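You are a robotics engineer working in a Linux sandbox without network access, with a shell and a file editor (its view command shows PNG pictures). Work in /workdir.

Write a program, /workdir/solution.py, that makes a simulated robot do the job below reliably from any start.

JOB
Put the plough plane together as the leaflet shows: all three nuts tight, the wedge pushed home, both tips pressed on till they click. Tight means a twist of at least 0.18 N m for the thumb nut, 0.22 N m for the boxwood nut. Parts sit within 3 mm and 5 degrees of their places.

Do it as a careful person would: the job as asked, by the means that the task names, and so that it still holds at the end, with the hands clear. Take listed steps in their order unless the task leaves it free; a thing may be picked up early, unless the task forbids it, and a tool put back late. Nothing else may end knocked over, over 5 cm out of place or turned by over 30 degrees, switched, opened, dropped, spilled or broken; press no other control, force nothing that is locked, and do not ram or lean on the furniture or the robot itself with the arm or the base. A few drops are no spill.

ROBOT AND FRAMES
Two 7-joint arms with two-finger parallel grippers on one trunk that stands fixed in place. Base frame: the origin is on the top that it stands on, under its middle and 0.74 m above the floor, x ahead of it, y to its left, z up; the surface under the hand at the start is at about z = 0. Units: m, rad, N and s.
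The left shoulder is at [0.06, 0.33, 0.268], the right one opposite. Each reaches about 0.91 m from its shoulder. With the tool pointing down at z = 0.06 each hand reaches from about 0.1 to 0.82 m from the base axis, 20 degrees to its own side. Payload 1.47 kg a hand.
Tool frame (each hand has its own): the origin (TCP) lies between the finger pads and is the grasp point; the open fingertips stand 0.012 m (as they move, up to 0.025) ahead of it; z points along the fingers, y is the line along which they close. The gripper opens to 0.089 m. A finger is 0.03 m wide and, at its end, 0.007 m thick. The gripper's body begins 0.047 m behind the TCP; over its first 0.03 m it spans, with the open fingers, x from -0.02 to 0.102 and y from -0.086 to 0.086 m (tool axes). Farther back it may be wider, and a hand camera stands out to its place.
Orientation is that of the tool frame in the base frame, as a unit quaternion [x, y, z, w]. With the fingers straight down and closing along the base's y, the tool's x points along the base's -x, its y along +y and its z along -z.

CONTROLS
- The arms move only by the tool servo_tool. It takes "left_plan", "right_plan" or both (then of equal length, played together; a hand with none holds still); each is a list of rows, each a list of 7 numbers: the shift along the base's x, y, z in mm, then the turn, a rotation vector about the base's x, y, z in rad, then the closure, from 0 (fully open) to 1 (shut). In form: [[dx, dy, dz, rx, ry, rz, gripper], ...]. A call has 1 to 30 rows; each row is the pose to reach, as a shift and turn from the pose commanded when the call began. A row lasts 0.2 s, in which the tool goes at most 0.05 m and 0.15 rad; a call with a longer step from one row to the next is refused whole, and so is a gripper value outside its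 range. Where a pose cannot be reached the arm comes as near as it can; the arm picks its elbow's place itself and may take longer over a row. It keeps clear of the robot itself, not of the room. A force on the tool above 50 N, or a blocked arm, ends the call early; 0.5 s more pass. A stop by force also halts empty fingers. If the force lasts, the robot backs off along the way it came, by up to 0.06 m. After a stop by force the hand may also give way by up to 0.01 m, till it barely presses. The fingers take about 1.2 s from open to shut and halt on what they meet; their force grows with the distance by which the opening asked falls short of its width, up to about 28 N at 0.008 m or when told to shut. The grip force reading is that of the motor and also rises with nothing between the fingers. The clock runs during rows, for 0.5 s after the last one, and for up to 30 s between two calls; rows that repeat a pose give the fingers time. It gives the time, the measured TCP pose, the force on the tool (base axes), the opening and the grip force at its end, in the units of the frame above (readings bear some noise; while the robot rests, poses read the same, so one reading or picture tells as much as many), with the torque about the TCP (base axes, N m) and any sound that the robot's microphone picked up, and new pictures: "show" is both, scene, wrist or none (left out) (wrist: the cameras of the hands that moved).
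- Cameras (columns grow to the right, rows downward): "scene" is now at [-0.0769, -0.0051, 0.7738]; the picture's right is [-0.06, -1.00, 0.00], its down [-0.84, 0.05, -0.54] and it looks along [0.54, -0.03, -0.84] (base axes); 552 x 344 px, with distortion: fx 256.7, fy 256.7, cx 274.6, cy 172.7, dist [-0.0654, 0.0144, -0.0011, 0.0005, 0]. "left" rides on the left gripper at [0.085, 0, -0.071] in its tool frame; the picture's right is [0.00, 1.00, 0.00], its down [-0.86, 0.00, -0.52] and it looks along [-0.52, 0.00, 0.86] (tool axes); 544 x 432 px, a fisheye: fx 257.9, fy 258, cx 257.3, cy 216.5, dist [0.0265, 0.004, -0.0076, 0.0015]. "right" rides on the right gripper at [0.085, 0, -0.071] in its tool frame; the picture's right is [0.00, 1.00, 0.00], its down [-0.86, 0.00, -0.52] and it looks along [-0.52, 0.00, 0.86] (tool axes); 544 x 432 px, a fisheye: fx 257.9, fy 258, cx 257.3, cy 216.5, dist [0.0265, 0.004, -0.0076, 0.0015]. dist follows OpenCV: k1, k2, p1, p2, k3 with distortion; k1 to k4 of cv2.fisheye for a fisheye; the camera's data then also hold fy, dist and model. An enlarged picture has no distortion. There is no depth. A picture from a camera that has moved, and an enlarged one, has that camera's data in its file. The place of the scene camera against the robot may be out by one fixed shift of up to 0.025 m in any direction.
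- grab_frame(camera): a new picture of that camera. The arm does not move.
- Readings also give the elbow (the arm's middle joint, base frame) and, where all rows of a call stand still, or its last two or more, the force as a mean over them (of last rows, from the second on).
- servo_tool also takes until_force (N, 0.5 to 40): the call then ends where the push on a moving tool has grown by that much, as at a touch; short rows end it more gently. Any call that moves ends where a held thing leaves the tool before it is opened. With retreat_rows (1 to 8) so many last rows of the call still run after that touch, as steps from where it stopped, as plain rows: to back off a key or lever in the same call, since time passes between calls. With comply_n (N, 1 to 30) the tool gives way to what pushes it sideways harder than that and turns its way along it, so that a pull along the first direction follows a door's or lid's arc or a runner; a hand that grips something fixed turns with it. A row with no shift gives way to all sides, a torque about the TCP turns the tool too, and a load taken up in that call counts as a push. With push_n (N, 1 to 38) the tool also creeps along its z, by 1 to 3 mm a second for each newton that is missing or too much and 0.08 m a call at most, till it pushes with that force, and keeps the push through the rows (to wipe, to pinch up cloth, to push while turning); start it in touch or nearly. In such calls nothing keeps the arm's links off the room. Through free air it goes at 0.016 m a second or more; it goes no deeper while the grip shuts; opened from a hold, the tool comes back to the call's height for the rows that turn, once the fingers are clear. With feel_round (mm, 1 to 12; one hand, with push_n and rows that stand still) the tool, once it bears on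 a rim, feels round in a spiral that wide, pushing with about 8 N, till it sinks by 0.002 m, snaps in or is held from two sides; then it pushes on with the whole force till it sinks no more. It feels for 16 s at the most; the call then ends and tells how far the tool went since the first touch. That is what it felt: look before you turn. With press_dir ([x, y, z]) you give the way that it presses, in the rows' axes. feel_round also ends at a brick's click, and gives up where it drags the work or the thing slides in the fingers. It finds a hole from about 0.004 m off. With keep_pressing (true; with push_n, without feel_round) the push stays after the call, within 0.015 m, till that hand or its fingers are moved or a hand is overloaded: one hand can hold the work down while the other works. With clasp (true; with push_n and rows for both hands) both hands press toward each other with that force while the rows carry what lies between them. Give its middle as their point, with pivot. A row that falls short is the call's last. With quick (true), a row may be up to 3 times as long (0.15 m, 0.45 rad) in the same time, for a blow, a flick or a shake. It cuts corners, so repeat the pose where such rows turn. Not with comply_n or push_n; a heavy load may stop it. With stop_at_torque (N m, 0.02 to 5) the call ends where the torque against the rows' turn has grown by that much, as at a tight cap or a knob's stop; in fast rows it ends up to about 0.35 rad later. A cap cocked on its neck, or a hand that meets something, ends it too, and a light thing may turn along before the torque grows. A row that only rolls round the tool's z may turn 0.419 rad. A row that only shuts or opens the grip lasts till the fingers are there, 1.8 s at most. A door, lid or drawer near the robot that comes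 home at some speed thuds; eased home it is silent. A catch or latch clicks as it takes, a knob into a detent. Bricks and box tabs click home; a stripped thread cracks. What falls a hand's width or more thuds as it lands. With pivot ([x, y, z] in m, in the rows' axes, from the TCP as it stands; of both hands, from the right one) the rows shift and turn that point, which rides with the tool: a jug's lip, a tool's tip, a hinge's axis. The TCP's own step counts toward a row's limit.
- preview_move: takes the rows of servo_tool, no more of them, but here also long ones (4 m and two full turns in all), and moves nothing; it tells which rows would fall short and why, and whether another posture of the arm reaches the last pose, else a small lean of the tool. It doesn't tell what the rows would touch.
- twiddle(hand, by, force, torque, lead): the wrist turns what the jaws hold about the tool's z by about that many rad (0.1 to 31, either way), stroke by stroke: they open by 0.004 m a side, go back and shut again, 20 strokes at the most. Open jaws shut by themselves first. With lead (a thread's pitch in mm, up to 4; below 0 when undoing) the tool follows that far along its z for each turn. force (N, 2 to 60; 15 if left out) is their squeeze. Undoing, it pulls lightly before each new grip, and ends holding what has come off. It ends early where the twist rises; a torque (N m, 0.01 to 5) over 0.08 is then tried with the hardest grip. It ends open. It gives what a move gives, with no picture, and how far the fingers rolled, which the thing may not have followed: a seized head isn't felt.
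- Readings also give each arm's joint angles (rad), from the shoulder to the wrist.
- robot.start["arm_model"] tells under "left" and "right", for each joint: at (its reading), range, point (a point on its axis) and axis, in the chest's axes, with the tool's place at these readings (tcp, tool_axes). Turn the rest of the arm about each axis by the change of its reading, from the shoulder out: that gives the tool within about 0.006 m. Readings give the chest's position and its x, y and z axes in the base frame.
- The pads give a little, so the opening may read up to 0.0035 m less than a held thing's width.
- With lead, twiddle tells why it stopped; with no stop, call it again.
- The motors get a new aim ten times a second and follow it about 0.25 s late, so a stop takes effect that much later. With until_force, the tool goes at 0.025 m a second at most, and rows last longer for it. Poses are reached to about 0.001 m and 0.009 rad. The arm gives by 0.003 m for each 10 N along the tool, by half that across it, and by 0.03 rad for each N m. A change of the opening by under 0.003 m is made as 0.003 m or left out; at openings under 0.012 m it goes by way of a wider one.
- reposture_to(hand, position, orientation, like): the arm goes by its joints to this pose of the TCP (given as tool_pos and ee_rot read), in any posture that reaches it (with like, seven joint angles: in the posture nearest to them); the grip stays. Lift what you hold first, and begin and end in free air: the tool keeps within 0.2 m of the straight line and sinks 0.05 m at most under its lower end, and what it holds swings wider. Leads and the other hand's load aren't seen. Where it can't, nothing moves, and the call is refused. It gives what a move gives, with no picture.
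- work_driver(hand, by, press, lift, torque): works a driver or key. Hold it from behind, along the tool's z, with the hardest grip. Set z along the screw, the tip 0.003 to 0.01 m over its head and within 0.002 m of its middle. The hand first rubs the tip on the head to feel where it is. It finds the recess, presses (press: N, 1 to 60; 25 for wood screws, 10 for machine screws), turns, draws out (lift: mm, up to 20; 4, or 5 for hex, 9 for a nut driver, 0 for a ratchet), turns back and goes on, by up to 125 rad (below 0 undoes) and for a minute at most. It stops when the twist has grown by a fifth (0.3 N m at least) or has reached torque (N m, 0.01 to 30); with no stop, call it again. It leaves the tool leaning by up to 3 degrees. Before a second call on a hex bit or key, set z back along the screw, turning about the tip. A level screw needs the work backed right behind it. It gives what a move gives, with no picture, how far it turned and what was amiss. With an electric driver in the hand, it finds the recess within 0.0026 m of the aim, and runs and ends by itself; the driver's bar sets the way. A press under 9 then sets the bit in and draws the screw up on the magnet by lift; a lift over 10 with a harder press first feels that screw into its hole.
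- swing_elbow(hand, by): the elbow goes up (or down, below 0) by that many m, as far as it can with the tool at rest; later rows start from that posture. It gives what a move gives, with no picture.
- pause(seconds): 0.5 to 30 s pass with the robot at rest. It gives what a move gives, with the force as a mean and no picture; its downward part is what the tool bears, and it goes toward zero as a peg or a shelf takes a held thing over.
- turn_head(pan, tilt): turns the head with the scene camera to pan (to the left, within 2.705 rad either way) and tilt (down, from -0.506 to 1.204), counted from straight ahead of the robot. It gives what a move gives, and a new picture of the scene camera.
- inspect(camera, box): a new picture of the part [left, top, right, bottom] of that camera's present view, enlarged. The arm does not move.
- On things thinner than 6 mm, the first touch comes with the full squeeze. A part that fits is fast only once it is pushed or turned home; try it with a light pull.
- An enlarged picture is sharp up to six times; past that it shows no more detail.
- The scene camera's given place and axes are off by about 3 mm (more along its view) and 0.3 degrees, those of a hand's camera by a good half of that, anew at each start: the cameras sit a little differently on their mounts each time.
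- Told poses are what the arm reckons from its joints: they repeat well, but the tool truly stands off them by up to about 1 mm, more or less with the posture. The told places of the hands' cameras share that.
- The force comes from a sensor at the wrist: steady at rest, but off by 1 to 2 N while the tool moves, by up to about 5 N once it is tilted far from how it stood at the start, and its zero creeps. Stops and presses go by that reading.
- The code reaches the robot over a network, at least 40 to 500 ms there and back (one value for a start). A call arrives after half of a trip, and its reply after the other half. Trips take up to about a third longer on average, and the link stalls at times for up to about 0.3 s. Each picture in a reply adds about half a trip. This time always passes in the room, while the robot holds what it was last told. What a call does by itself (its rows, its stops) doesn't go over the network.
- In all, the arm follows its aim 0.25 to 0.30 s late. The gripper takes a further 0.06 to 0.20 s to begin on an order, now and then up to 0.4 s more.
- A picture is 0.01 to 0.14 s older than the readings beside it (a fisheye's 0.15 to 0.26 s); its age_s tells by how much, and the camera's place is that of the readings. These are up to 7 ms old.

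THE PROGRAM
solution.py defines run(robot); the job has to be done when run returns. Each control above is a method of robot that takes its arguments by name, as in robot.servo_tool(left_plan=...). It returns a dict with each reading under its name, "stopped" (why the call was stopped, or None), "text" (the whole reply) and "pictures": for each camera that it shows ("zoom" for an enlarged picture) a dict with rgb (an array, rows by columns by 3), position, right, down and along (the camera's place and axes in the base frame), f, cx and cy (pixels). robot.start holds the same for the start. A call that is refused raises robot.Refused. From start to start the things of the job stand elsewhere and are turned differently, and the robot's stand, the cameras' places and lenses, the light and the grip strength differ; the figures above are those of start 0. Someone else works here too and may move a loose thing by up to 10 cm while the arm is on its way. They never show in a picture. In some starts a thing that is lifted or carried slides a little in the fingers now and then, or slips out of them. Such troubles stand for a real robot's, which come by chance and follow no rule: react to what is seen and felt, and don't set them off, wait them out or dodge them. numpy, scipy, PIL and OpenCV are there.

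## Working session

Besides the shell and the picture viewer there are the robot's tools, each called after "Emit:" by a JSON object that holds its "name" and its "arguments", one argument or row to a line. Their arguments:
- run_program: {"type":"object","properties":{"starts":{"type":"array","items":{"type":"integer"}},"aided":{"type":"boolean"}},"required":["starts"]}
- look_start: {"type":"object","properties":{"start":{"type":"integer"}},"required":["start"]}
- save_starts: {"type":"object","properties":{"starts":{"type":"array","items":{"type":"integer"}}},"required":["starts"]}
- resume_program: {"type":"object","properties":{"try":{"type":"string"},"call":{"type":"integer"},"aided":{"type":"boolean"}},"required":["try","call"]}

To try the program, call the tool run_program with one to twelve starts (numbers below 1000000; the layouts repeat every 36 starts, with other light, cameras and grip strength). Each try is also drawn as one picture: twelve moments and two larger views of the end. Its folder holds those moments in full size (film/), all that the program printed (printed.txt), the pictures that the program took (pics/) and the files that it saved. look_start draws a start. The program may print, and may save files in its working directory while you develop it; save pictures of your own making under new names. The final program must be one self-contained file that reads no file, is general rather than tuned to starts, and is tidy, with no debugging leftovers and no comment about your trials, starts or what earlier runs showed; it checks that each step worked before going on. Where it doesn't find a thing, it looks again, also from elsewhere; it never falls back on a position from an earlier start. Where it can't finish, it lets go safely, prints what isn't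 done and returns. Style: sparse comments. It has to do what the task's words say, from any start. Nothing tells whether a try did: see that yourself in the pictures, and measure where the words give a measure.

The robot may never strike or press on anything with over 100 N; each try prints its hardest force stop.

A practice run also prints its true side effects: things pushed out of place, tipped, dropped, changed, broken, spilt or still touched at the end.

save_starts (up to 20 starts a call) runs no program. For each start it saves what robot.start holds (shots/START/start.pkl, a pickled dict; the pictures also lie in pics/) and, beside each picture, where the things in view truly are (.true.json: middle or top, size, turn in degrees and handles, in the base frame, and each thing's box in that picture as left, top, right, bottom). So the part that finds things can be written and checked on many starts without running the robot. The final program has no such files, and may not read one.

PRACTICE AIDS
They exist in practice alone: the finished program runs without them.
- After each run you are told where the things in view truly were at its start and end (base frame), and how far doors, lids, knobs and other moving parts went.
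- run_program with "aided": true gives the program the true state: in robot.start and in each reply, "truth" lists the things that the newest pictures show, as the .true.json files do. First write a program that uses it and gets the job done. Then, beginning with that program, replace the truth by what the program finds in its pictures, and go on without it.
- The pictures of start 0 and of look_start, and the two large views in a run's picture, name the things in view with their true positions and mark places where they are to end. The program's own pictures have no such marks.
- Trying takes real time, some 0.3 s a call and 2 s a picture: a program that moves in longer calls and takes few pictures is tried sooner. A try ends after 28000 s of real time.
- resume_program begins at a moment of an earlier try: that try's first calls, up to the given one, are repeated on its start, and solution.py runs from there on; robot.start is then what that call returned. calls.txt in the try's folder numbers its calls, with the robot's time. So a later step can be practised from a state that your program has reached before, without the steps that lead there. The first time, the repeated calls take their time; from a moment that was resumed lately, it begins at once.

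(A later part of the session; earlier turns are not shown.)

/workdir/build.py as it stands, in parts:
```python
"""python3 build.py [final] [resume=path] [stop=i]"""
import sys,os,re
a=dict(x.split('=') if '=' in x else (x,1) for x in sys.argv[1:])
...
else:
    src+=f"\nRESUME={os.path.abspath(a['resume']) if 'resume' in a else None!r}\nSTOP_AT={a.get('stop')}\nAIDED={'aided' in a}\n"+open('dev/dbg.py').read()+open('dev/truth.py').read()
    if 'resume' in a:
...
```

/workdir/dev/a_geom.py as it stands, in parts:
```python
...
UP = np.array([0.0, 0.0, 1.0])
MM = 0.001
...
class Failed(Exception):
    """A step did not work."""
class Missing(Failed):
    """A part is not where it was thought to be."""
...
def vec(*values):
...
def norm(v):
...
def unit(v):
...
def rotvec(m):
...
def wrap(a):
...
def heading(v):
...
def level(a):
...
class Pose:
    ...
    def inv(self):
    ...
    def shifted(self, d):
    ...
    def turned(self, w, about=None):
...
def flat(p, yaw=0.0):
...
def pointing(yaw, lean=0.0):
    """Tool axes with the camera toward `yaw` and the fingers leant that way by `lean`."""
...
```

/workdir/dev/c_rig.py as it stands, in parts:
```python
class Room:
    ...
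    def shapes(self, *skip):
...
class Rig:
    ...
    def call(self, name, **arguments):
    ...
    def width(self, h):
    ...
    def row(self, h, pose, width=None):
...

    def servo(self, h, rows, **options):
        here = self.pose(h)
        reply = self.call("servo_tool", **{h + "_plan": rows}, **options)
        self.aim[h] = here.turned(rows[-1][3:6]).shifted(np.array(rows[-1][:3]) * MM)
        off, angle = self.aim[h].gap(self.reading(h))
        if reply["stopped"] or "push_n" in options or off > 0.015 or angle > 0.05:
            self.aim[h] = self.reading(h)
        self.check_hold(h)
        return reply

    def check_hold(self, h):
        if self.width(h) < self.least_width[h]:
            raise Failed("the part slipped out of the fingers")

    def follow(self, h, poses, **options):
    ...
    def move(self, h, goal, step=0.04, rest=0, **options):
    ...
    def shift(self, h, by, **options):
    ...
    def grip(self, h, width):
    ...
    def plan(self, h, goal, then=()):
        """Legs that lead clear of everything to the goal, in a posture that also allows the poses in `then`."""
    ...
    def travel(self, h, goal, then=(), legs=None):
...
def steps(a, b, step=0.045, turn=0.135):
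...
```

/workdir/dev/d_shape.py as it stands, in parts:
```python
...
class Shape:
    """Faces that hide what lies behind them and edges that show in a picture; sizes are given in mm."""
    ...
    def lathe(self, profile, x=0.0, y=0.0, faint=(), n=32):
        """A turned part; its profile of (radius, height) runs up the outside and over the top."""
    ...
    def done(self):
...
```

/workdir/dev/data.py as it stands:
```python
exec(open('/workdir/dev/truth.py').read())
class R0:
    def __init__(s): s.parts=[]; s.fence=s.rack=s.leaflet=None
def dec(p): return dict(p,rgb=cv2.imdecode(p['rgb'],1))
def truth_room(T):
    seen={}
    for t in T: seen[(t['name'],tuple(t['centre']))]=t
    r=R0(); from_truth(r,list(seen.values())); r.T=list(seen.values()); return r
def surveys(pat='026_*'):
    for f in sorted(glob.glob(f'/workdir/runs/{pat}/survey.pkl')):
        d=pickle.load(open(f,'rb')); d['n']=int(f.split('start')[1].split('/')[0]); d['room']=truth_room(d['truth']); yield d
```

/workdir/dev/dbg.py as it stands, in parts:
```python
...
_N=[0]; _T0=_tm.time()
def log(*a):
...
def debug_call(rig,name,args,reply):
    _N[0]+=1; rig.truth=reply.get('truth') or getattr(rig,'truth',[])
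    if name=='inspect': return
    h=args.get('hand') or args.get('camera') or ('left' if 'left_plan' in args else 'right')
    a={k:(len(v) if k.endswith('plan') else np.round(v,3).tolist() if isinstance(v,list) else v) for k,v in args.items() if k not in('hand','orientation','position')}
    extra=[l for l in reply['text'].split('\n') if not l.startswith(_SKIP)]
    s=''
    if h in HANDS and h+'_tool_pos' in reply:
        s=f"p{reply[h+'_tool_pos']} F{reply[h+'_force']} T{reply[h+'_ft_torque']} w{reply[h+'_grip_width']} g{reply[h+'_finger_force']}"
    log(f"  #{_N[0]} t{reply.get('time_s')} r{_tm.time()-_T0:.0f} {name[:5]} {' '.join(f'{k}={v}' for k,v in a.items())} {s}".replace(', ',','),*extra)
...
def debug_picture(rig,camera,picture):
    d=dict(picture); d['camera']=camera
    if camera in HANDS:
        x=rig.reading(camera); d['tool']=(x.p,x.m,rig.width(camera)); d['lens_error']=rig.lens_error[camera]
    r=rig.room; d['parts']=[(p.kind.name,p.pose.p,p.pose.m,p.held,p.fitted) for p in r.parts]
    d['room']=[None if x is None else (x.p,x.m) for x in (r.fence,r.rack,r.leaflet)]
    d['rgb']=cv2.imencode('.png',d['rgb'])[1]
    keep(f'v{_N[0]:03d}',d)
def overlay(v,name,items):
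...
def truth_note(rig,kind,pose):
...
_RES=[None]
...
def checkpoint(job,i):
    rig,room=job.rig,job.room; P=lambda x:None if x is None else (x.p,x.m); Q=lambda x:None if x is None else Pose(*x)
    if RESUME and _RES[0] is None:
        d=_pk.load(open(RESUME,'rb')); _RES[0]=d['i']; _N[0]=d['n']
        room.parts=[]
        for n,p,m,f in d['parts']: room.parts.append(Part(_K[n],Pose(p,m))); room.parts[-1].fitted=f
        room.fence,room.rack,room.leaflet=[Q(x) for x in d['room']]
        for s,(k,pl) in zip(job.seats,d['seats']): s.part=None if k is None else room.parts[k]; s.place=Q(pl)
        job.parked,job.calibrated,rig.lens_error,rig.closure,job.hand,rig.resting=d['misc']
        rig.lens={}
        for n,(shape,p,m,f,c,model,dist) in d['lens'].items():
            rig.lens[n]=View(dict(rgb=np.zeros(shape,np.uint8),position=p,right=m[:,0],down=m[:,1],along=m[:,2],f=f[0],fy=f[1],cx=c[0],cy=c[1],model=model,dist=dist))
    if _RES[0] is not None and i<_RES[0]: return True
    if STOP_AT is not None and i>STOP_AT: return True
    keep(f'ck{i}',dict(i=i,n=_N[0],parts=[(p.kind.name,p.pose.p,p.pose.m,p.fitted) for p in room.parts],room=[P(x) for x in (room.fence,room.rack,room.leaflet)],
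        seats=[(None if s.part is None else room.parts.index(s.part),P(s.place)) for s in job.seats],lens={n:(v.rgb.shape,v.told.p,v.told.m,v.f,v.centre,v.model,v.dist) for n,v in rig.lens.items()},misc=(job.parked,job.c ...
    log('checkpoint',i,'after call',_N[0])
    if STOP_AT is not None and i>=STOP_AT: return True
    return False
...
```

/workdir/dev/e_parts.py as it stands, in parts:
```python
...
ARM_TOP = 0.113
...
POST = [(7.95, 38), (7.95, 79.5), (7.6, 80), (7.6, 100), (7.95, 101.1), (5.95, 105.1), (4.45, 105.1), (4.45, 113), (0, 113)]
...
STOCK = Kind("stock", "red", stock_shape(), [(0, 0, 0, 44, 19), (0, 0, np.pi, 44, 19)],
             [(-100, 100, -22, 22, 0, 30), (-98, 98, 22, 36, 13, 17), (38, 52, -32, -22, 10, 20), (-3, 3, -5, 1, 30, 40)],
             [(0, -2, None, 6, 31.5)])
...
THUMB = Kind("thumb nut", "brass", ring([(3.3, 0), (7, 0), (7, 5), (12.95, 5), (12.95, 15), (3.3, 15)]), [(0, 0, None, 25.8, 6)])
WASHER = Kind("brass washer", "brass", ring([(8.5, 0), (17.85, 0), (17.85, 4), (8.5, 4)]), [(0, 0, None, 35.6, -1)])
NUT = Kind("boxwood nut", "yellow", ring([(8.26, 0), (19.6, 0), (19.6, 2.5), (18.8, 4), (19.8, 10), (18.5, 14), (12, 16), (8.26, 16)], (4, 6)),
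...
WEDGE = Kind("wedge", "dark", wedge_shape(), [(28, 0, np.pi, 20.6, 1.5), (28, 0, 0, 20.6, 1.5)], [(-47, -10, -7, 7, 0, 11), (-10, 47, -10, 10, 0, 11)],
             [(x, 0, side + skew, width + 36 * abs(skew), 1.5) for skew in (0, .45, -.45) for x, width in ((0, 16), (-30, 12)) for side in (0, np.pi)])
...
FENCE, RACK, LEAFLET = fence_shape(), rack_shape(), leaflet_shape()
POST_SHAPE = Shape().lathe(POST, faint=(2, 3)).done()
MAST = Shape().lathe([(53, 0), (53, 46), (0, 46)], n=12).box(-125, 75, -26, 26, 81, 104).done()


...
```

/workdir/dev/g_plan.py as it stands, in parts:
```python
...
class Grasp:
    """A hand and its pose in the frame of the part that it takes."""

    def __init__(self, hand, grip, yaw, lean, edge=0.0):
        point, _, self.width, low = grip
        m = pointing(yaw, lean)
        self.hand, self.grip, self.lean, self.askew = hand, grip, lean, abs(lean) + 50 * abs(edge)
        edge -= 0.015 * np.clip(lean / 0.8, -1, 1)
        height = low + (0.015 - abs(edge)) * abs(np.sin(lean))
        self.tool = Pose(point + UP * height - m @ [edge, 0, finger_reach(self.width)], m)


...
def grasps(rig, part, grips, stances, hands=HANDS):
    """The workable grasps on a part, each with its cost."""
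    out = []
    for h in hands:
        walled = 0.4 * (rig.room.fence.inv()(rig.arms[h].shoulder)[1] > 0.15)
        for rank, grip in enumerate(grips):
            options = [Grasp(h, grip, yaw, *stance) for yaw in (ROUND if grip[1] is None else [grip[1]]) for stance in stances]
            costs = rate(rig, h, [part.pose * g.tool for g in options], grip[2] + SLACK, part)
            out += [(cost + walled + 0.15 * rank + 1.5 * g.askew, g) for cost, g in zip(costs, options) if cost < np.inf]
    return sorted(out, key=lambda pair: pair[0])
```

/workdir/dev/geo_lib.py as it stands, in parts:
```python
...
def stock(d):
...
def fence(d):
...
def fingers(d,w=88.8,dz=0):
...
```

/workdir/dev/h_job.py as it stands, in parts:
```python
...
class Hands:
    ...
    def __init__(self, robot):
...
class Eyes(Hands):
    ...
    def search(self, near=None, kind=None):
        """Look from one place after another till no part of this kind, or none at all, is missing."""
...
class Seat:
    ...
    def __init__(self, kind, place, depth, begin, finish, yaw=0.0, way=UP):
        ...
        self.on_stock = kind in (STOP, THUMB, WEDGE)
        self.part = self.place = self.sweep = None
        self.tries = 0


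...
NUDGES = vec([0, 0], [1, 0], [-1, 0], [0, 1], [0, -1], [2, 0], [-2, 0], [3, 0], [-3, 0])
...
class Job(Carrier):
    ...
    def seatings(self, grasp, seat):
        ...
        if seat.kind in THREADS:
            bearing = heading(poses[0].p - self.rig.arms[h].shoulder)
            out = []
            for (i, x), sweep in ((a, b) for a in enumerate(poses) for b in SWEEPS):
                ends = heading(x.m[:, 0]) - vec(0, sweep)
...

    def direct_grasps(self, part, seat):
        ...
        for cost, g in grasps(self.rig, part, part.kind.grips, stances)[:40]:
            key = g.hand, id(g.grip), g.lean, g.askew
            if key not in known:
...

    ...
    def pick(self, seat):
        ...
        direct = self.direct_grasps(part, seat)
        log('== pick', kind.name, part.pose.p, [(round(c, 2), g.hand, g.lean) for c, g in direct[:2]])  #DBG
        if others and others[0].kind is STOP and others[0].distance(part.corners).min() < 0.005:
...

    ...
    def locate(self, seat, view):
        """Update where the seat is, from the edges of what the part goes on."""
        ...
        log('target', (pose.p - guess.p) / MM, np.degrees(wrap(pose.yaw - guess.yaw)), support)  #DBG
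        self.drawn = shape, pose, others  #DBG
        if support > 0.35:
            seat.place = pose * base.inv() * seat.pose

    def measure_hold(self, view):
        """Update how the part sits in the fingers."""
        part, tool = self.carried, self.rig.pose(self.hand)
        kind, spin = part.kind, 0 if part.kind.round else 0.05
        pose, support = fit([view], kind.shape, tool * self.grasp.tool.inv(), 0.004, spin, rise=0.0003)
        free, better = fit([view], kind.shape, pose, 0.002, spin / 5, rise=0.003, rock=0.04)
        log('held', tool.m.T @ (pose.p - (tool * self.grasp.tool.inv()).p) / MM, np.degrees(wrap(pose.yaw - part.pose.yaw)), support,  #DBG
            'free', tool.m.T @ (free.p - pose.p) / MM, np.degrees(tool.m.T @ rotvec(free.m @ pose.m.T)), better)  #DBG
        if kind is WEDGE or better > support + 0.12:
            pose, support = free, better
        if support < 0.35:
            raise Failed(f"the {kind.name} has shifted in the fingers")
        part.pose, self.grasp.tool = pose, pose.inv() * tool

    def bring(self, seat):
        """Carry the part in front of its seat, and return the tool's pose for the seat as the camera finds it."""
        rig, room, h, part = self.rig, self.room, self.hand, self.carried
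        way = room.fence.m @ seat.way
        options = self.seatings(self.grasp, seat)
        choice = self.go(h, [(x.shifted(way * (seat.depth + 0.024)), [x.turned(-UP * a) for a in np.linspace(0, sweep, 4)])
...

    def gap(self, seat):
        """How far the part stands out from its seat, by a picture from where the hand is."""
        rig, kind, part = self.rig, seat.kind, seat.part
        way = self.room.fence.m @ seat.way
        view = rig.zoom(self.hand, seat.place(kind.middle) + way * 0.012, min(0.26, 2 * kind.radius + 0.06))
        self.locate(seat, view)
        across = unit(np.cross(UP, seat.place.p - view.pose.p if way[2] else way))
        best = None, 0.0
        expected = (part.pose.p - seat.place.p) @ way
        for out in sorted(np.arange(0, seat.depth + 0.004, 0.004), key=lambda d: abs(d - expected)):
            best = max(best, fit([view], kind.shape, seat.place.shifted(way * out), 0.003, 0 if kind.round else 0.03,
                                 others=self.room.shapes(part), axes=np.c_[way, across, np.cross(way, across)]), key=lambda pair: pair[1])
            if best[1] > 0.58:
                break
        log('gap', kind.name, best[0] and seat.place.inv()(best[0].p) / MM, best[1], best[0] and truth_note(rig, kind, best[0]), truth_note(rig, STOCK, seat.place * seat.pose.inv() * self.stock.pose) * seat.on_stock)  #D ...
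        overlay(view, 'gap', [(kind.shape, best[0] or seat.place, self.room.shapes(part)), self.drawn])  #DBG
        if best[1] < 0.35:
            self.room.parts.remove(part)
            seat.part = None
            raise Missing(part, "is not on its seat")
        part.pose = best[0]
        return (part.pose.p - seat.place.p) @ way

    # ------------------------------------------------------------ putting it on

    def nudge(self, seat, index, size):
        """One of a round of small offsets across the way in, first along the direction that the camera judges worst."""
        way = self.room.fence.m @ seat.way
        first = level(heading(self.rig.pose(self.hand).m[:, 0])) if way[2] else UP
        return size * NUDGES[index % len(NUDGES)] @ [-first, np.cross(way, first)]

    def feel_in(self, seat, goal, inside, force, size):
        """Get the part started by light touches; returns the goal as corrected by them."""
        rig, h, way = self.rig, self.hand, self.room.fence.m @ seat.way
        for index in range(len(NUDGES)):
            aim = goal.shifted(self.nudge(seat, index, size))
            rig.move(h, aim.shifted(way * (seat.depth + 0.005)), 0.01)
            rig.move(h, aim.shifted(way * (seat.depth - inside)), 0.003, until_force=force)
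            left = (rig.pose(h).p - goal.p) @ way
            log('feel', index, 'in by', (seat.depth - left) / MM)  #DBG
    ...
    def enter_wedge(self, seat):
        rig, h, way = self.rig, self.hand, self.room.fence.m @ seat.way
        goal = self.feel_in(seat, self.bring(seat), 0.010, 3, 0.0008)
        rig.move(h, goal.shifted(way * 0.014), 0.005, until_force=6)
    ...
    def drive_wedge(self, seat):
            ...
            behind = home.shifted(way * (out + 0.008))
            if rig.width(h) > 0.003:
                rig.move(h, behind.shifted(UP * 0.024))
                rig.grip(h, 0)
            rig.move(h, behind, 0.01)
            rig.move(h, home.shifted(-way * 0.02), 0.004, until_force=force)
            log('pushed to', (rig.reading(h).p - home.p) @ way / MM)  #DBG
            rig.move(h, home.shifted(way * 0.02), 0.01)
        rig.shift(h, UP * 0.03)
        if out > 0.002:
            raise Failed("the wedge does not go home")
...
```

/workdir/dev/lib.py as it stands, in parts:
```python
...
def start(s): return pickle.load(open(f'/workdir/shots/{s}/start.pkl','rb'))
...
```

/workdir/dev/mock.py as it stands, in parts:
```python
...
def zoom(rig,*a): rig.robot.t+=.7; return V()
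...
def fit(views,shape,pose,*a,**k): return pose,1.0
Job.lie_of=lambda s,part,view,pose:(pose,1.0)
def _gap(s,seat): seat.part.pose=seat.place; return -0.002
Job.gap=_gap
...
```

```bash
cd /workdir && python3 - <<'E'
import re
def sub(f,a,b,n=1):
    s=open(f).read(); assert s.count(a)>=1,(f,a); assert n==0 or s.count(a)==n,(f,a,s.count(a)); open(f,'w').write(s.replace(a,b))
open('dev/ed.py','w').write('''def sub(f,a,b,n=1):
    f='/workdir/dev/'+f+'.py'; s=open(f).read(); assert s.count(a)>=1,(f,a); assert n==0 or s.count(a)==n,(f,a,s.count(a)); open(f,'w').write(s.replace(a,b))
def func(f,name,new):
    """replace a def (method or function) by name"""
    import re
    f='/workdir/dev/'+f+'.py'; s=open(f).read()
    m=list(re.finditer(r'^( *)def '+name+r'\\(',s,re.M)); assert len(m)==1,(name,len(m)); m=m[0]; ind=len(m.group(1))
    rest=s[m.end():]; e=re.search(r'\\n+(?= {0,%d}[^ \\n])'%ind,rest); end=m.end()+(e.start() if e else len(rest.rstrip('\\n')))
    open(f,'w').write(s[:m.start()]+new.strip('\\n')+s[end:])
''')
exec(open('dev/ed.py').read())
func('c_rig','servo','''
    def servo(self, h, rows, **options):
        here = self.pose(h)
        reply = self.call("servo_tool", **{h + "_plan": rows}, **options)
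        way, reading = [here] + [here.turned(row[3:6]).shifted(np.array(row[:3]) * MM) for row in rows], self.reading(h)
        self.aim[h] = reading if reply["stopped"] else way[-1]
        if "on the row" in str(reply["stopped"]):
            self.aim[h] = min((x for a, b in zip(way, way[1:]) for x in steps(a, b, 0.0002)), key=lambda x: norm(x.p - reading.p))
        off, angle = self.aim[h].gap(reading)
        if off > 0.015 or angle > 0.05:
            self.aim[h] = reading
        self.check_hold(h)
        return reply
''')
sub('g_plan','''    def __init__(self, hand, grip, yaw, lean, edge=0.0):
        point, _, self.width, low = grip
        m = pointing(yaw, lean)
        self.hand, self.grip, self.lean, self.askew = hand, grip, lean, abs(lean) + 50 * abs(edge)
        edge -= 0.015 * np.clip(lean / 0.8, -1, 1)
        height = low + (0.015 - abs(edge)) * abs(np.sin(lean))
''','''    def __init__(self, hand, grip, floor, yaw, lean, edge):
        point, _, self.width, low = grip
        m = pointing(yaw, lean)
        self.hand, self.stance, self.askew = hand, (id(grip), lean, edge), abs(lean) + 50 * abs(edge)
        self.lean = lean  #DBG
        edge -= 0.015 * np.clip(lean / 0.8, -1, 1)
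        height = max(low, floor + np.clip(low, 0.0003, 0.0015) + (0.015 - abs(edge)) * abs(np.sin(lean)))
''')
sub('g_plan','Grasp(h, grip, yaw, *stance) for yaw in','Grasp(h, grip, floor, yaw, *stance) for yaw in')
sub('g_plan','''    out = []
    for h in hands:''','''    out, floor = [], -part.pose.p[2] if part.kind is WASHER else 0.0
    for h in hands:''')
sub('e_parts','[(0, 0, None, 35.6, -1)]','[(0, 0, None, 35.6, -3)]')
sub('h_job','key = g.hand, id(g.grip), g.lean, g.askew','key = g.hand, g.stance')
sub('h_job','''        first = level(heading(self.rig.pose(self.hand).m[:, 0])) if way[2] else UP
        return size * NUDGES[index % len(NUDGES)] @ [-first, np.cross(way, first)]
''','''        if seat.kind is WEDGE:
            return size * UP * (index + 1 >> 1) * (-1) ** index
        first = level(heading(self.rig.pose(self.hand).m[:, 0]))
        return size * NUDGES[index % len(NUDGES)] @ [-first, np.cross(UP, first)]
''')
sub('h_job','''        way = self.room.fence.m @ seat.way
        if seat.kind is WEDGE:
            return size * UP * (index + 1 >> 1)''','''        if seat.kind is WEDGE:
            return size * UP * ((index + 1) // 2)''')
func('h_job','measure_hold','''
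    def measure_hold(self, view):
        """Update how the part sits in the fingers."""
        part, tool = self.carried, self.rig.pose(self.hand)
        kind, spin = part.kind, 0 if part.kind.round else 0.05
        expected, pose, support = tool * self.grasp.tool.inv(), None, 0.0
        for slid in (0, 0.003, 0.006, -0.003):
            found, merit = fit([view], kind.shape, expected.shifted(-UP * slid), 0.004, spin, rise=0.002)
            if pose is None or merit > support + 0.04:
                pose, support = found, merit
        free, better = fit([view], kind.shape, pose, 0.002, spin / 5, rise=0.003, rock=0.06)
        log('held', flat([0, 0, 0], -heading(tool.m[:, 0]))(pose.p - expected.p) / MM, np.degrees(wrap(pose.yaw - expected.yaw)), support,  #DBG
            'free', flat([0, 0, 0], -heading(tool.m[:, 0]))(free.p - pose.p) / MM, np.degrees(tool.m.T @ rotvec(free.m @ pose.m.T)), better)  #DBG
        if better > support + 0.12:
            pose, support = free, better
        if support < 0.35:
            raise Failed(f"the {kind.name} has shifted in the fingers")
        part.pose, self.grasp.tool = pose, pose.inv() * tool
''')
sub('h_job','''        self.drawn = shape, pose, others  #DBG
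        if support > 0.35:
            seat.place = pose * base.inv() * seat.pose
''','''        self.drawn = shape, pose, others  #DBG
        _z = fit([view], shape, pose, 0.002, 0 if shape is POST_SHAPE else 0.005, rise=0.002, others=others); log('  z-free', (_z[0].p - pose.p) / MM, _z[1])  #DBG
        if support > 0.35:
            seat.place = pose * base.inv() * seat.pose
        if seat.kind is THUMB:
            pose, support = fit([view], STUD, seat.place, 0.0015, others=others)
            log('  stud', (pose.p - seat.place.p) / MM, support)  #DBG
            seat.place = pose if support > 0.55 else seat.place
''')
sub('e_parts','''POST_SHAPE = Shape().lathe(POST, faint=(2, 3)).done()
''','''POST_SHAPE = Shape().lathe(POST, faint=(2, 3)).done()
STUD = Shape().lathe([(3, 0), (3, 6.5), (2.2, 7.3), (0, 7.3)], n=16).done()
''')
func('h_job','gap','''
    def gap(self, seat):
        """How far the part stands out from its seat."""
        rig, h, part = self.rig, self.hand, seat.part
        facing = heading(rig.pose(h).m[:, 0])
        for turn in (None, 0, 0.9, -0.9):
            if turn is not None:
                spot = (part.middle + (seat.kind is WEDGE) * 0.037 * part.pose.m[:, 0]) * [1, 1, 0] + UP * (ARM_TOP + 0.04)
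                legs = rig.plan(h, Pose(spot, pointing(facing + turn)))
                if not legs:
                    continue
                rig.travel(h, Pose(spot, pointing(facing + turn)), legs=legs)
                rig.grip(h, 0.04)
            pose, support = self.sight(seat)
            if support > 0.42:
                part.pose = pose
                return (pose.p - seat.place.p) @ (self.room.fence.m @ seat.way)
        self.room.parts.remove(part)
        seat.part = None
        raise Missing(part, "is not on its seat")

    def sight(self, seat):
        """The part's pose on its way in, by a picture from where the hand is, and the support for it."""
        rig, kind, part = self.rig, seat.kind, seat.part
        way = self.room.fence.m @ seat.way
        view = rig.zoom(self.hand, seat.place(kind.middle) + way * 0.012, min(0.26, 2 * kind.radius + 0.06))
        self.locate(seat, view)
        across = unit(np.cross(UP, way if kind is WEDGE else seat.place.p - view.pose.p))
        best = None, 0.0
        expected = (part.pose.p - seat.place.p) @ way
        for out in sorted(np.arange(0, seat.depth + 0.004, 0.004), key=lambda d: abs(d - expected)):
            best = max(best, fit([view], kind.shape, seat.place.shifted(way * out), 0.003, 0 if kind.round else 0.03,
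                                 others=self.room.shapes(part), axes=np.c_[way, across, np.cross(way, across)]), key=lambda pair: pair[1])
            if best[1] > 0.58:
                break
        log('gap', kind.name, best[0] and seat.place.inv()(best[0].p) / MM, best[1], best[0] and truth_note(rig, kind, best[0]), truth_note(rig, STOCK, seat.place * seat.pose.inv() * self.stock.pose) * seat.on_stock)  #DBG
        overlay(view, 'gap', [(kind.shape, best[0] or seat.place, self.room.shapes(part)), self.drawn])  #DBG
        return best
''')
sub('h_job','''            rig.move(h, home.shifted(way * 0.02), 0.01)
        rig.shift(h, UP * 0.03)
''','''            rig.move(h, home.shifted(way * 0.008), 0.01)
            rig.move(h, home.shifted(UP * 0.062 - way * 0.025 * (level(facing) @ way > 0)))
            seat.part.pose = seat.place
''')
sub('h_job','''            if rig.width(h) > 0.003:
                rig.move(h, behind.shifted(UP * 0.024))
                rig.grip(h, 0)
''','''            rig.move(h, behind.shifted(UP * max(0.024, rig.pose(h).p[2] - behind.p[2])))
            if rig.width(h) > 0.003:
                rig.grip(h, 0)
''')
sub('h_job','self.bring(seat), 0.010, 3, 0.0008)','self.bring(seat), 0.010, 3, 0.0007)')
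sub('h_job','self.part = self.place = self.sweep = None','self.part = self.place = self.sweep = self.hub = None')
# truth movement log, partial runs
sub('dbg','''    _N[0]+=1; rig.truth=reply.get('truth') or getattr(rig,'truth',[])
''','''    _N[0]+=1; rig.truth=reply.get('truth') or getattr(rig,'truth',[])
    if _N[0]==1: _SEEN.extend((t['name'],vec(*t['centre'])) for t in rig.robot.start.get('truth') or [])
    for t in reply.get('truth') or []:
        c=vec(*t['centre'])
        if not any(n==t['name'] and norm(c-p)<.004 for n,p in _SEEN):
            _SEEN.append((t['name'],c))
            if c[2]<.03 or t['tilt']>10: log('    TRUTH new',t['name'],c/MM,'yaw',t['yaw'],'tilt',t['tilt'])
''')
sub('dbg','_N=[0];','_SEEN=[]; _N=[0];')
sub('dbg',"d=dict(picture); d['camera']=camera","d=dict(picture); d['camera']=camera; d['truth']=getattr(rig,'truth',[])")
sub('dbg','''    if _RES[0] is not None and i<_RES[0]: return True
''','''    if _RES[0] is not None and i<_RES[0]: return True
    if ONLY and i not in ONLY: return True
''')
s=open('build.py').read().replace("AIDED={'aided' in a}","ONLY=[{a.get('only','')}]"); open('build.py','w').write(s)
E
cat > /tmp/scan.py <<'E'

_feel=Job.feel_in
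def feel_in(self,seat,goal,inside,force,size):
    rig,h,way=self.rig,self.hand,self.room.fence.m@seat.way
    if seat.kind is WEDGE and not seat.tries:
        out=[]
        for dz in np.arange(-2.5,2.6,.5):
            aim=goal.shifted(UP*dz*MM)
            rig.move(h,aim.shifted(way*(seat.depth+.005)),.01)
            rig.move(h,aim.shifted(way*(seat.depth-inside)),.003,until_force=force)
            out.append((dz,(seat.depth-(rig.pose(h).p-goal.p)@way)/MM,(rig.reading(h).p-goal.p)[2]/MM))
            rig.move(h,aim.shifted(way*(seat.depth+.002)),.01)
        log('SCAN\n',np.array(out).T)
    return _feel(self,seat,goal,inside,force,size)
Job.feel_in=feel_in
E
sed -i 's/^def _gap(s,seat)/def _gap(s,seat)/' dev/mock.py; python3 build.py only=0,1,2,9,10,11 extra=/tmp/scan.py && grep -n "def nudge" -A8 dev/h_job.py && python3 dev/mock.py 19 24 | cut -c1-900
```

```text
484:    def nudge(self, seat, index, size):
485-        """One of a round of small offsets across the way in, first along the direction that the camera judges worst."""
486-        if seat.kind is WEDGE:
487-            return size * UP * ((index + 1) // 2) * (-1) ** index
488-        first = level(heading(self.rig.pose(self.hand).m[:, 0]))
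489-        return size * NUDGES[index % len(NUDGES)] @ [-first, np.cross(UP, first)]
490-
491-    def feel_in(self, seat, goal, inside, force, size):
492-        """Get the part started by light touches; returns the goal as corrected by them."""Traceback (most recent call last):
  File "/workdir/dev/mock.py", line 89, in <module>
    job.fill(seat); notes.append(job.grasp.hand[0]+(f'{job.grasp.lean}' if job.grasp.lean else '')+(f'/{seat.sweep:.1f}' if seat.sweep else '')+' ')
                                                                           ^^^^^^^^^^^^^^
AttributeError: 'Grasp' object has no attribute 'lean'
```

```bash
cd /workdir && sed -i 's/job.grasp.lean/job.grasp.stance[1]/g' dev/mock.py && sed -i '/self.lean = lean  #DBG/d' dev/g_plan.py && sed -i 's/g.hand, g.lean) for c, g in direct/g.hand, g.stance[1:]) for c, g in direct/' dev/h_job.py && python3 build.py only=0,1,2,9,10,11 extra=/tmp/scan.py && python3 dev/mock.py 19 24 | cut -c1-900
```

```text
19 t680 n231 j2 cpu14 (np.float64(0.03), 'boxwood nut', 'left', 'travel') l l0.15 l0.15 l l/4.2 l l l/5.2 l/5.2 r l l 
24 t688 n236 j2 cpu16 (np.float64(0.01), 'boxwood nut', 'right', 'travel') l l0.15 l r r/4.2 r r r/5.2 r/5.2 l l0.3 l-0.25 
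```

Emit:
{"name": "run_program", "arguments": {
  "starts": [81,82,89,96,108,74,101,107],
  "aided": true
}}

```text
start 81: the program ran to its end; ended at 579 s after 326 calls; force stops 0; side effects: none; picture: runs/028_start81/film.png
truly, at the start (base frame, m): plough stock middle [0.559, 0.156, 0.02], turned -102.0 degrees; wedge middle [0.798, -0.149, 0.006], turned -158.0 degrees; depth stop middle [0.393, 0.121, 0.014], turned 8.0 degrees; spacer collar middle [0.665, 0.03, 0.006], turned 26.0 degrees; brass washer middle [0.305, 0.035, 0.019], turned -180.0 degrees; spacer collar middle [0.694, 0.149, 0.006], turned 65.0 degrees; brass washer middle [0.25, 0.035, 0.019], turned -180.0 degrees; thumb nut middle [0.048, -0.061, 0.008], turned 4.0 degrees; boxwood nut middle [0.429, 0.154, 0.008], turned 94.0 degrees; arm tip middle [0.307, -0.022, 0.009], turned -152.0 degrees; boxwood nut middle [0.313, -0.207, 0.008], turned -147.0 degrees; arm tip middle [0.363, 0.109, 0.009], turned 91.0 degrees; plough fence middle [0.5, -0.056, 0.061], turned -180.0 degrees; leaflet middle [0.55, -0.376, 0.133], turned -179.0 degrees
truly, at the end (base frame, m): plough stock middle [0.501, -0.036, 0.07], turned -180.0 degrees; wedge middle [0.476, -0.015, 0.065], turned -50.0 degrees; depth stop middle [0.393, 0.121, 0.014], turned 8.0 degrees; spacer collar middle [0.561, -0.036, 0.044], turned 26.0 degrees; brass washer middle [0.305, 0.035, 0.019], turned -180.0 degrees; spacer collar middle [0.441, -0.036, 0.044], turned 35.0 degrees; brass washer middle [0.25, 0.035, 0.019], turned -180.0 degrees; thumb nut middle [0.048, -0.061, 0.008], turned 4.0 degrees; boxwood nut middle [0.429, 0.154, 0.008], turned 94.0 degrees; arm tip middle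 [0.558, 0.198, 0.008], turned 171.0 degrees; boxwood nut middle [0.313, -0.207, 0.008], turned -147.0 degrees; arm tip middle [0.561, -0.035, 0.113], turned 33.0 degrees; leaflet middle [0.55, -0.376, 0.133], turned -179.0 degrees
With the wedge: the wedge sticks.
With the arm tip: the arm tip is not on its seat.
With the arm tip: the arm tip is not where it was.
With the arm tip: the arm tip is not on its seat.
With the arm tip: the tip does not go on.
With the arm tip: the arm tip is not on its seat.
With the arm tip: the arm tip is not where it was.
With the arm tip: the arm tip is not where it was.
With the arm tip: the arm tip is not where it was.
With the arm tip: the arm tip is not where it was.
With the arm tip: the arm tip is not where it was.
With the arm tip: the arm tip is not where it was.
With the arm tip: the arm tip is not where it was.
With the arm tip: the arm tip is not where it was.
With the arm tip: the arm tip is not where it was.
With the arm tip: the arm tip is not where it was.
With the arm tip: the arm tip is not where it was.
With the arm tip: the arm tip is not where it was.
With the arm tip: the arm tip is not where it was.
Stopped: the arm tip could not be fitted. Not done: brass washer, brass washer, boxwood nut, boxwood nut, wedge, arm tip, arm tip.

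start 82: the program ran to its end; ended at 110 s after 62 calls; force stops 0; side effects: none; picture: runs/028_start82/film.png
truly, at the start (base frame, m): plough stock middle [0.732, 0.12, 0.02], turned -17.0 degrees; wedge middle [0.597, -0.137, 0.006], turned -2.0 degrees; depth stop middle [0.34, 0.041, 0.017], turned -131.0 degrees; spacer collar middle [0.379, 0.02, 0.006], turned -171.0 degrees; brass washer middle [0.305, 0.035, 0.019], turned -180.0 degrees; spacer collar middle [0.53, 0.082, 0.006], turned -135.0 degrees; brass washer middle [0.25, 0.035, 0.019], turned -180.0 degrees; thumb nut middle [0.229, -0.15, 0.008], turned 89.0 degrees; boxwood nut middle [0.304, 0.167, 0.008], turned -83.0 degrees; arm tip middle [0.083, -0.149, 0.009], turned -133.0 degrees; boxwood nut middle [0.094, -0.001, 0.008], turned 104.0 degrees; arm tip middle [0.411, -0.21, 0.009], turned 157.0 degrees; leaflet middle [0.447, -0.351, 0.133], turned 178.0 degrees; plough fence middle [0.5, -0.056, 0.061], turned -180.0 degrees
truly, at the end (base frame, m): plough stock middle [0.732, 0.12, 0.02], turned -17.0 degrees; wedge middle [0.597, -0.137, 0.006], turned -2.0 degrees; depth stop middle [0.34, 0.041, 0.017], turned -131.0 degrees; spacer collar middle [0.379, 0.02, 0.006], turned -171.0 degrees; brass washer middle [0.305, 0.035, 0.019], turned -180.0 degrees; spacer collar middle [0.561, -0.035, 0.044], turned -136.0 degrees; brass washer middle [0.25, 0.035, 0.019], turned -180.0 degrees; thumb nut middle [0.229, -0.15, 0.008], turned 89.0 degrees; boxwood nut middle [0.304, 0.167, 0.008], turned -83.0 degrees; arm tip middle [0.083, -0.149, 0.009], turned -133.0 degrees; boxwood nut middle [0.094, -0.001, 0.008], turned 104.0 degrees; arm tip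 middle [0.411, -0.21, 0.009], turned 157.0 degrees; leaflet middle [0.447, -0.351, 0.133], turned 178.0 degrees; plough fence middle [0.5, -0.056, 0.061], turned 180.0 degrees
With the spacer collar: no hand can get at the depth stop.
With the spacer collar: no hand can get at the depth stop.
With the spacer collar: no hand can get at the depth stop.
With the spacer collar: no hand can get at the depth stop.
With the spacer collar: no hand can get at the depth stop.
With the spacer collar: no hand can get at the depth stop.
With the spacer collar: no hand can get at the depth stop.
With the spacer collar: no hand can get at the depth stop.
With the spacer collar: no hand can get at the depth stop.
With the spacer collar: no hand can get at the depth stop.
With the spacer collar: no hand can get at the depth stop.
With the spacer collar: no hand can get at the depth stop.
With the spacer collar: no hand can get at the depth stop.
With the spacer collar: no hand can get at the depth stop.
Stopped: the spacer collar could not be fitted. Not done: spacer collar, stock, depth stop, thumb nut, brass washer, brass washer, boxwood nut, boxwood nut, wedge, arm tip, arm tip.
While moving clear: the left arm has no clear way.

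start 89: the program ran to its end; ended at 717 s after 366 calls; force stops 0; side effects: none; picture: runs/028_start89/film.png
truly, at the start (base frame, m): plough stock middle [0.228, 0.185, 0.02], turned -95.0 degrees; wedge middle [0.491, 0.168, 0.006], turned 19.0 degrees; depth stop middle [0.797, -0.013, 0.026], turned -105.0 degrees; spacer collar middle [0.098, 0.008, 0.006], turned -149.0 degrees; brass washer middle [0.695, -0.035, 0.019], turned 0.0 degrees; spacer collar middle [0.32, 0.018, 0.006], turned -74.0 degrees; brass washer middle [0.75, -0.035, 0.019], turned 0.0 degrees; thumb nut middle [0.732, 0.157, 0.008], turned -23.0 degrees; boxwood nut middle [0.413, -0.091, 0.008], turned -174.0 degrees; arm tip middle [0.738, -0.093, 0.009], turned 162.0 degrees; boxwood nut middle [0.507, -0.056, 0.008], turned 152.0 degrees; arm tip middle [0.57, -0.081, 0.009], turned -43.0 degrees; leaflet middle [0.499, 0.351, 0.133], turned 0.0 degrees; plough fence middle [0.5, 0.056, 0.061], turned 0.0 degrees
truly, at the end (base frame, m): plough stock middle [0.499, 0.036, 0.07], turned 0.0 degrees; wedge middle [0.524, 0.016, 0.065], turned 130.0 degrees; depth stop middle [0.797, -0.013, 0.026], turned -105.0 degrees; spacer collar middle [0.56, 0.035, 0.044], turned 167.0 degrees; brass washer middle [0.695, -0.035, 0.019], turned 0.0 degrees; spacer collar middle [0.439, 0.035, 0.044], turned -89.0 degrees; brass washer middle [0.75, -0.035, 0.019], turned 0.0 degrees; thumb nut middle [0.732, 0.157, 0.008], turned -23.0 degrees; boxwood nut middle [0.413, -0.091, 0.008], turned -174.0 degrees; arm tip middle [0.467, 0.237, 0.008], turned -75.0 degrees; boxwood nut middle [0.507, -0.056, 0.008], turned 152.0 degrees; arm tip middle [0.456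, 0.046, 0.088], turned 124.0 degrees; leaflet middle [0.499, 0.351, 0.133], turned 0.0 degrees
With the spacer collar: the spacer collar does not go down.
With the arm tip: the arm tip is not on its seat.
With the arm tip: the arm tip is not on its seat.
With the arm tip: the arm tip is not on its seat.
Stopped: no arm tip is to be seen. Not done: thumb nut, brass washer, brass washer, boxwood nut, boxwood nut, wedge, arm tip, arm tip.

start 96: the program ran to its end; ended at 311 s after 153 calls; force stops 0; side effects: none; picture: runs/028_start96/film.png
truly, at the start (base frame, m): plough stock middle [0.471, 0.409, 0.02], turned 54.0 degrees; wedge middle [0.578, 0.314, 0.006], turned 178.0 degrees; depth stop middle [0.258, 0.247, 0.009], turned -64.0 degrees; spacer collar middle [0.531, 0.162, 0.006], turned -35.0 degrees; brass washer middle [0.191, 0.099, 0.019], turned -135.0 degrees; spacer collar middle [0.526, 0.079, 0.006], turned -61.0 degrees; brass washer middle [0.152, 0.06, 0.019], turned -135.0 degrees; thumb nut middle [0.28, -0.079, 0.008], turned 164.0 degrees; boxwood nut middle [0.034, 0.108, 0.008], turned -121.0 degrees; arm tip middle [0.216, 0.211, 0.009], turned -58.0 degrees; boxwood nut middle [0.312, 0.048, 0.008], turned 71.0 degrees; arm tip middle [0.289, 0.195, 0.009], turned -164.0 degrees; plough fence middle [0.393, 0.173, 0.061], turned -135.0 degrees; leaflet middle [0.591, -0.052, 0.133], turned -135.0 degrees
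truly, at the end (base frame, m): plough stock middle [0.471, 0.409, 0.02], turned 54.0 degrees; wedge middle [0.578, 0.314, 0.006], turned 178.0 degrees; depth stop middle [0.258, 0.247, 0.009], turned -64.0 degrees; spacer collar middle [0.421, 0.23, 0.044], turned -32.0 degrees; brass washer middle [0.191, 0.099, 0.019], turned -135.0 degrees; spacer collar middle [0.526, 0.079, 0.006], turned -61.0 degrees; brass washer middle [0.152, 0.06, 0.019], turned -135.0 degrees; thumb nut middle [0.28, -0.079, 0.008], turned 164.0 degrees; boxwood nut middle [0.034, 0.108, 0.008], turned -121.0 degrees; arm tip middle [0.216, 0.211, 0.009], turned -58.0 degrees; boxwood nut middle [0.358, -0.005, 0.008], turned 68.0 degrees; arm tip middle [0.289, 0.195, 0.009], turned -164.0 degrees
With the spacer collar: the spacer collar is not where it was.
Stopped: the spacer collar could not be fitted. Not done: spacer collar, stock, depth stop, thumb nut, brass washer, brass washer, boxwood nut, boxwood nut, wedge, arm tip, arm tip.

start 108: the program ran to its end; ended at 934 s after 521 calls; force stops 1, the hardest at 50 N; side effects: none; picture: runs/028_start108/film.png
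truly, at the start (base frame, m): plough stock middle [0.263, -0.154, 0.02], turned 114.0 degrees; wedge middle [0.143, 0.099, 0.006], turned 92.0 degrees; depth stop middle [0.709, 0.167, 0.009], turned -152.0 degrees; spacer collar middle [0.521, -0.037, 0.006], turned -166.0 degrees; brass washer middle [0.695, -0.035, 0.019], turned 0.0 degrees; spacer collar middle [0.48, -0.15, 0.006], turned -21.0 degrees; brass washer middle [0.75, -0.035, 0.019], turned 0.0 degrees; thumb nut middle [0.793, -0.181, 0.008], turned 29.0 degrees; boxwood nut middle [0.631, -0.142, 0.008], turned 112.0 degrees; arm tip middle [0.605, 0.191, 0.009], turned 164.0 degrees; boxwood nut middle [0.67, 0.168, 0.008], turned 92.0 degrees; leaflet middle [0.596, 0.364, 0.133], turned 3.0 degrees; plough fence middle [0.5, 0.056, 0.061], turned 0.0 degrees
truly, at the end (base frame, m): plough stock middle [0.501, 0.036, 0.07], turned 0.0 degrees; wedge middle [0.526, 0.015, 0.065], turned 130.0 degrees; depth stop middle [0.709, 0.167, 0.009], turned -152.0 degrees; spacer collar middle [0.441, 0.036, 0.044], turned 155.0 degrees; brass washer middle [0.695, -0.035, 0.019], turned 0.0 degrees; spacer collar middle [0.561, 0.036, 0.044], turned -1.0 degrees; brass washer middle [0.75, -0.035, 0.019], turned 0.0 degrees; thumb nut middle [0.793, -0.181, 0.008], turned 29.0 degrees; boxwood nut middle [0.631, -0.142, 0.008], turned 112.0 degrees; arm tip middle [0.317, 0.225, 0.008], turned 98.0 degrees; boxwood nut middle [0.67, 0.168, 0.008], turned 92.0 degrees; arm tip middle [0.441, 0.036, 0.113], turned 37.0 degrees; leaflet middle [0.596, 0.364, 0.133], turned 3.0 degrees
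With the spacer collar: the part slipped out of the fingers.
With the wedge: the wedge sticks.
With the wedge: the wedge does not go in.
With the wedge: the wedge does not go in.
With the arm tip: the arm tip is not on its seat.
With the arm tip: the tip does not go on.
With the arm tip: the tip does not go on.
With the arm tip: the tip does not go on.
With the arm tip: the tip does not go on.
With the arm tip: the tip does not go on.
With the arm tip: the tip does not go on.
With the arm tip: the tip does not go on.
With the arm tip: the tip does not go on.
With the arm tip: the tip does not go on.
With the arm tip: the tip does not go on.
With the arm tip: the tip does not go on.
With the arm tip: the tip does not go on.
With the arm tip: the tip does not go on.
Stopped: the arm tip could not be fitted. Not done: thumb nut, brass washer, brass washer, boxwood nut, boxwood nut, wedge, arm tip, arm tip.

start 74: the program ran to its end; ended at 373 s after 180 calls; force stops 0; side effects: none; picture: runs/028_start74/film.png
truly, at the start (base frame, m): plough stock middle [0.781, -0.008, 0.02], turned -13.0 degrees; wedge middle [0.681, -0.192, 0.006], turned 99.0 degrees; depth stop middle [0.129, -0.128, 0.015], turned 158.0 degrees; spacer collar middle [0.498, -0.166, 0.006], turned -98.0 degrees; brass washer middle [0.205, 0.035, 0.019], turned -180.0 degrees; spacer collar middle [0.301, -0.134, 0.006], turned -168.0 degrees; brass washer middle [0.15, 0.035, 0.019], turned -180.0 degrees; thumb nut middle [0.14, -0.16, 0.008], turned 67.0 degrees; boxwood nut middle [0.121, 0.113, 0.008], turned 94.0 degrees; arm tip middle [0.266, -0.077, 0.009], turned -89.0 degrees; boxwood nut middle [0.112, 0.205, 0.008], turned -116.0 degrees; arm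 tip middle [0.441, 0.02, 0.009], turned 44.0 degrees; plough fence middle [0.4, -0.056, 0.061], turned -180.0 degrees; leaflet middle [0.383, -0.343, 0.133], turned 176.0 degrees
truly, at the end (base frame, m): plough stock middle [0.401, -0.036, 0.07], turned -180.0 degrees; wedge middle [0.376, -0.016, 0.065], turned -50.0 degrees; depth stop middle [0.129, -0.128, 0.015], turned 158.0 degrees; spacer collar middle [0.341, -0.036, 0.044], turned -97.0 degrees; brass washer middle [0.205, 0.035, 0.019], turned -180.0 degrees; spacer collar middle [0.461, -0.036, 0.044], turned -123.0 degrees; brass washer middle [0.15, 0.035, 0.019], turned -180.0 degrees; thumb nut middle [0.14, -0.16, 0.008], turned 67.0 degrees; boxwood nut middle [0.121, 0.113, 0.008], turned 94.0 degrees; arm tip middle [0.266, -0.077, 0.009], turned -89.0 degrees; boxwood nut middle [0.112, 0.205, 0.008], turned -116.0 degrees; arm tip middle [0.441, 0.02, 0.009], turned 44.0 degrees; leaflet middle [0.383, -0.343, 0.133], turned 176.0 degrees
With the stock: the stock is not where it was.
With the arm tip: the arm tip is not where it was.
With the arm tip: the arm tip is not where it was.
With the arm tip: the arm tip is not where it was.
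With the arm tip: the arm tip is not where it was.
With the arm tip: the arm tip is not where it was.
With the arm tip: the arm tip is not where it was.
With the arm tip: the arm tip is not where it was.
With the arm tip: the arm tip is not where it was.
With the arm tip: the arm tip is not where it was.
With the arm tip: the arm tip is not where it was.
With the arm tip: the arm tip is not where it was.
With the arm tip: the arm tip is not where it was.
With the arm tip: the arm tip is not where it was.
With the arm tip: the arm tip is not where it was.
Stopped: the arm tip could not be fitted. Not done: thumb nut, brass washer, brass washer, boxwood nut, boxwood nut, wedge, arm tip, arm tip.

start 101: the program ran to its end; ended at 681 s after 412 calls; force stops 0; side effects: none; picture: runs/028_start101/film.png
truly, at the start (base frame, m): plough stock middle [0.749, -0.078, 0.02], turned 32.0 degrees; wedge middle [0.49, -0.198, 0.006], turned -40.0 degrees; depth stop middle [0.436, 0.027, 0.021], turned -7.0 degrees; spacer collar middle [0.352, -0.151, 0.006], turned 60.0 degrees; brass washer middle [0.305, 0.035, 0.019], turned -180.0 degrees; spacer collar middle [0.425, 0.033, 0.006], turned 128.0 degrees; brass washer middle [0.25, 0.035, 0.019], turned 180.0 degrees; thumb nut middle [0.354, 0.123, 0.008], turned 30.0 degrees; boxwood nut middle [0.186, -0.228, 0.008], turned 85.0 degrees; arm tip middle [0.432, 0.148, 0.009], turned 44.0 degrees; boxwood nut middle [0.271, -0.042, 0.008], turned -18.0 degrees; arm tip middle [0.404, -0.128, 0.009], turned 127.0 degrees; plough fence middle [0.5, -0.056, 0.061], turned 180.0 degrees; leaflet middle [0.491, -0.375, 0.133], turned 179.0 degrees
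truly, at the end (base frame, m): plough stock middle [0.501, -0.036, 0.07], turned -180.0 degrees; wedge middle [0.476, -0.015, 0.065], turned -50.0 degrees; depth stop middle [0.504, 0.15, 0.009], turned -37.0 degrees; spacer collar middle [0.441, -0.036, 0.044], turned 75.0 degrees; brass washer middle [0.305, 0.035, 0.019], turned -180.0 degrees; spacer collar middle [0.561, -0.036, 0.044], turned -158.0 degrees; brass washer middle [0.25, 0.035, 0.019], turned 180.0 degrees; thumb nut middle [0.354, 0.123, 0.008], turned 30.0 degrees; boxwood nut middle [0.186, -0.228, 0.008], turned 85.0 degrees; arm tip middle [0.561, -0.035, 0.113], turned 34.0 degrees; boxwood nut middle [0.271, -0.042, 0.008], turned -18.0 degrees; arm tip middle [0.558, 0.013, 0.009], turned -38.0 degrees; leaflet middle [0.491, -0.375, 0.133], turned 179.0 degrees
With the arm tip: the arm tip is not on its seat.
With the arm tip: the arm tip is not on its seat.
Stopped: the arm tip could not be fitted. Not done: brass washer, brass washer, boxwood nut, boxwood nut, wedge, arm tip, arm tip.

start 107: the program ran to its end; ended at 521 s after 395 calls; force stops 0; side effects: none; picture: runs/028_start107/film.png
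truly, at the start (base frame, m): plough stock middle [0.356, -0.141, 0.02], turned 3.0 degrees; wedge middle [0.19, 0.138, 0.006], turned 44.0 degrees; depth stop middle [0.554, 0.209, 0.019], turned 17.0 degrees; spacer collar middle [0.57, -0.042, 0.006], turned -159.0 degrees; brass washer middle [0.695, -0.035, 0.019], turned 0.0 degrees; spacer collar middle [0.471, 0.227, 0.006], turned -106.0 degrees; brass washer middle [0.75, -0.035, 0.019], turned 0.0 degrees; thumb nut middle [0.567, 0.189, 0.008], turned -71.0 degrees; boxwood nut middle [0.777, 0.294, 0.008], turned -150.0 degrees; arm tip middle [0.439, -0.041, 0.009], turned -127.0 degrees; boxwood nut middle [0.635, 0.179, 0.008], turned -22.0 degrees; arm tip middle [0.499, 0.17, 0.009], turned -87.0 degrees; leaflet middle [0.436, 0.376, 0.133], turned 2.0 degrees; plough fence middle [0.5, 0.056, 0.061], turned 0.0 degrees
truly, at the end (base frame, m): plough stock middle [0.501, 0.036, 0.07], turned 0.0 degrees; wedge middle [0.526, 0.015, 0.065], turned 130.0 degrees; depth stop middle [0.554, 0.209, 0.019], turned 17.0 degrees; spacer collar middle [0.441, 0.036, 0.044], turned -143.0 degrees; brass washer middle [0.695, -0.035, 0.019], turned 0.0 degrees; spacer collar middle [0.561, 0.036, 0.044], turned -122.0 degrees; brass washer middle [0.75, -0.035, 0.019], turned 0.0 degrees; thumb nut middle [0.567, 0.189, 0.008], turned -71.0 degrees; boxwood nut middle [0.777, 0.294, 0.008], turned -150.0 degrees; arm tip middle [0.441, 0.036, 0.113], turned -127.0 degrees; boxwood nut middle [0.635, 0.179, 0.008], turned -22.0 degrees; arm tip middle [0.499, 0.17, 0.009], turned -87.0 degrees; leaflet middle [0.436, 0.376, 0.133], turned 2.0 degrees
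With the wedge: the wedge sticks.
With the arm tip: the fingers met something beside the arm tip.
With the arm tip: the tip does not go on.
With the arm tip: the tip does not go on.
With the arm tip: the tip does not go on.
With the arm tip: the tip does not go on.
With the arm tip: the tip does not go on.
With the arm tip: the tip does not go on.
With the arm tip: the tip does not go on.
With the arm tip: the tip does not go on.
With the arm tip: the tip does not go on.
With the arm tip: the tip does not go on.
With the arm tip: the tip does not go on.
With the arm tip: the tip does not go on.
With the arm tip: the tip does not go on.
Stopped: the arm tip could not be fitted. Not done: thumb nut, brass washer, brass washer, boxwood nut, boxwood nut, wedge, arm tip, arm tip.
```

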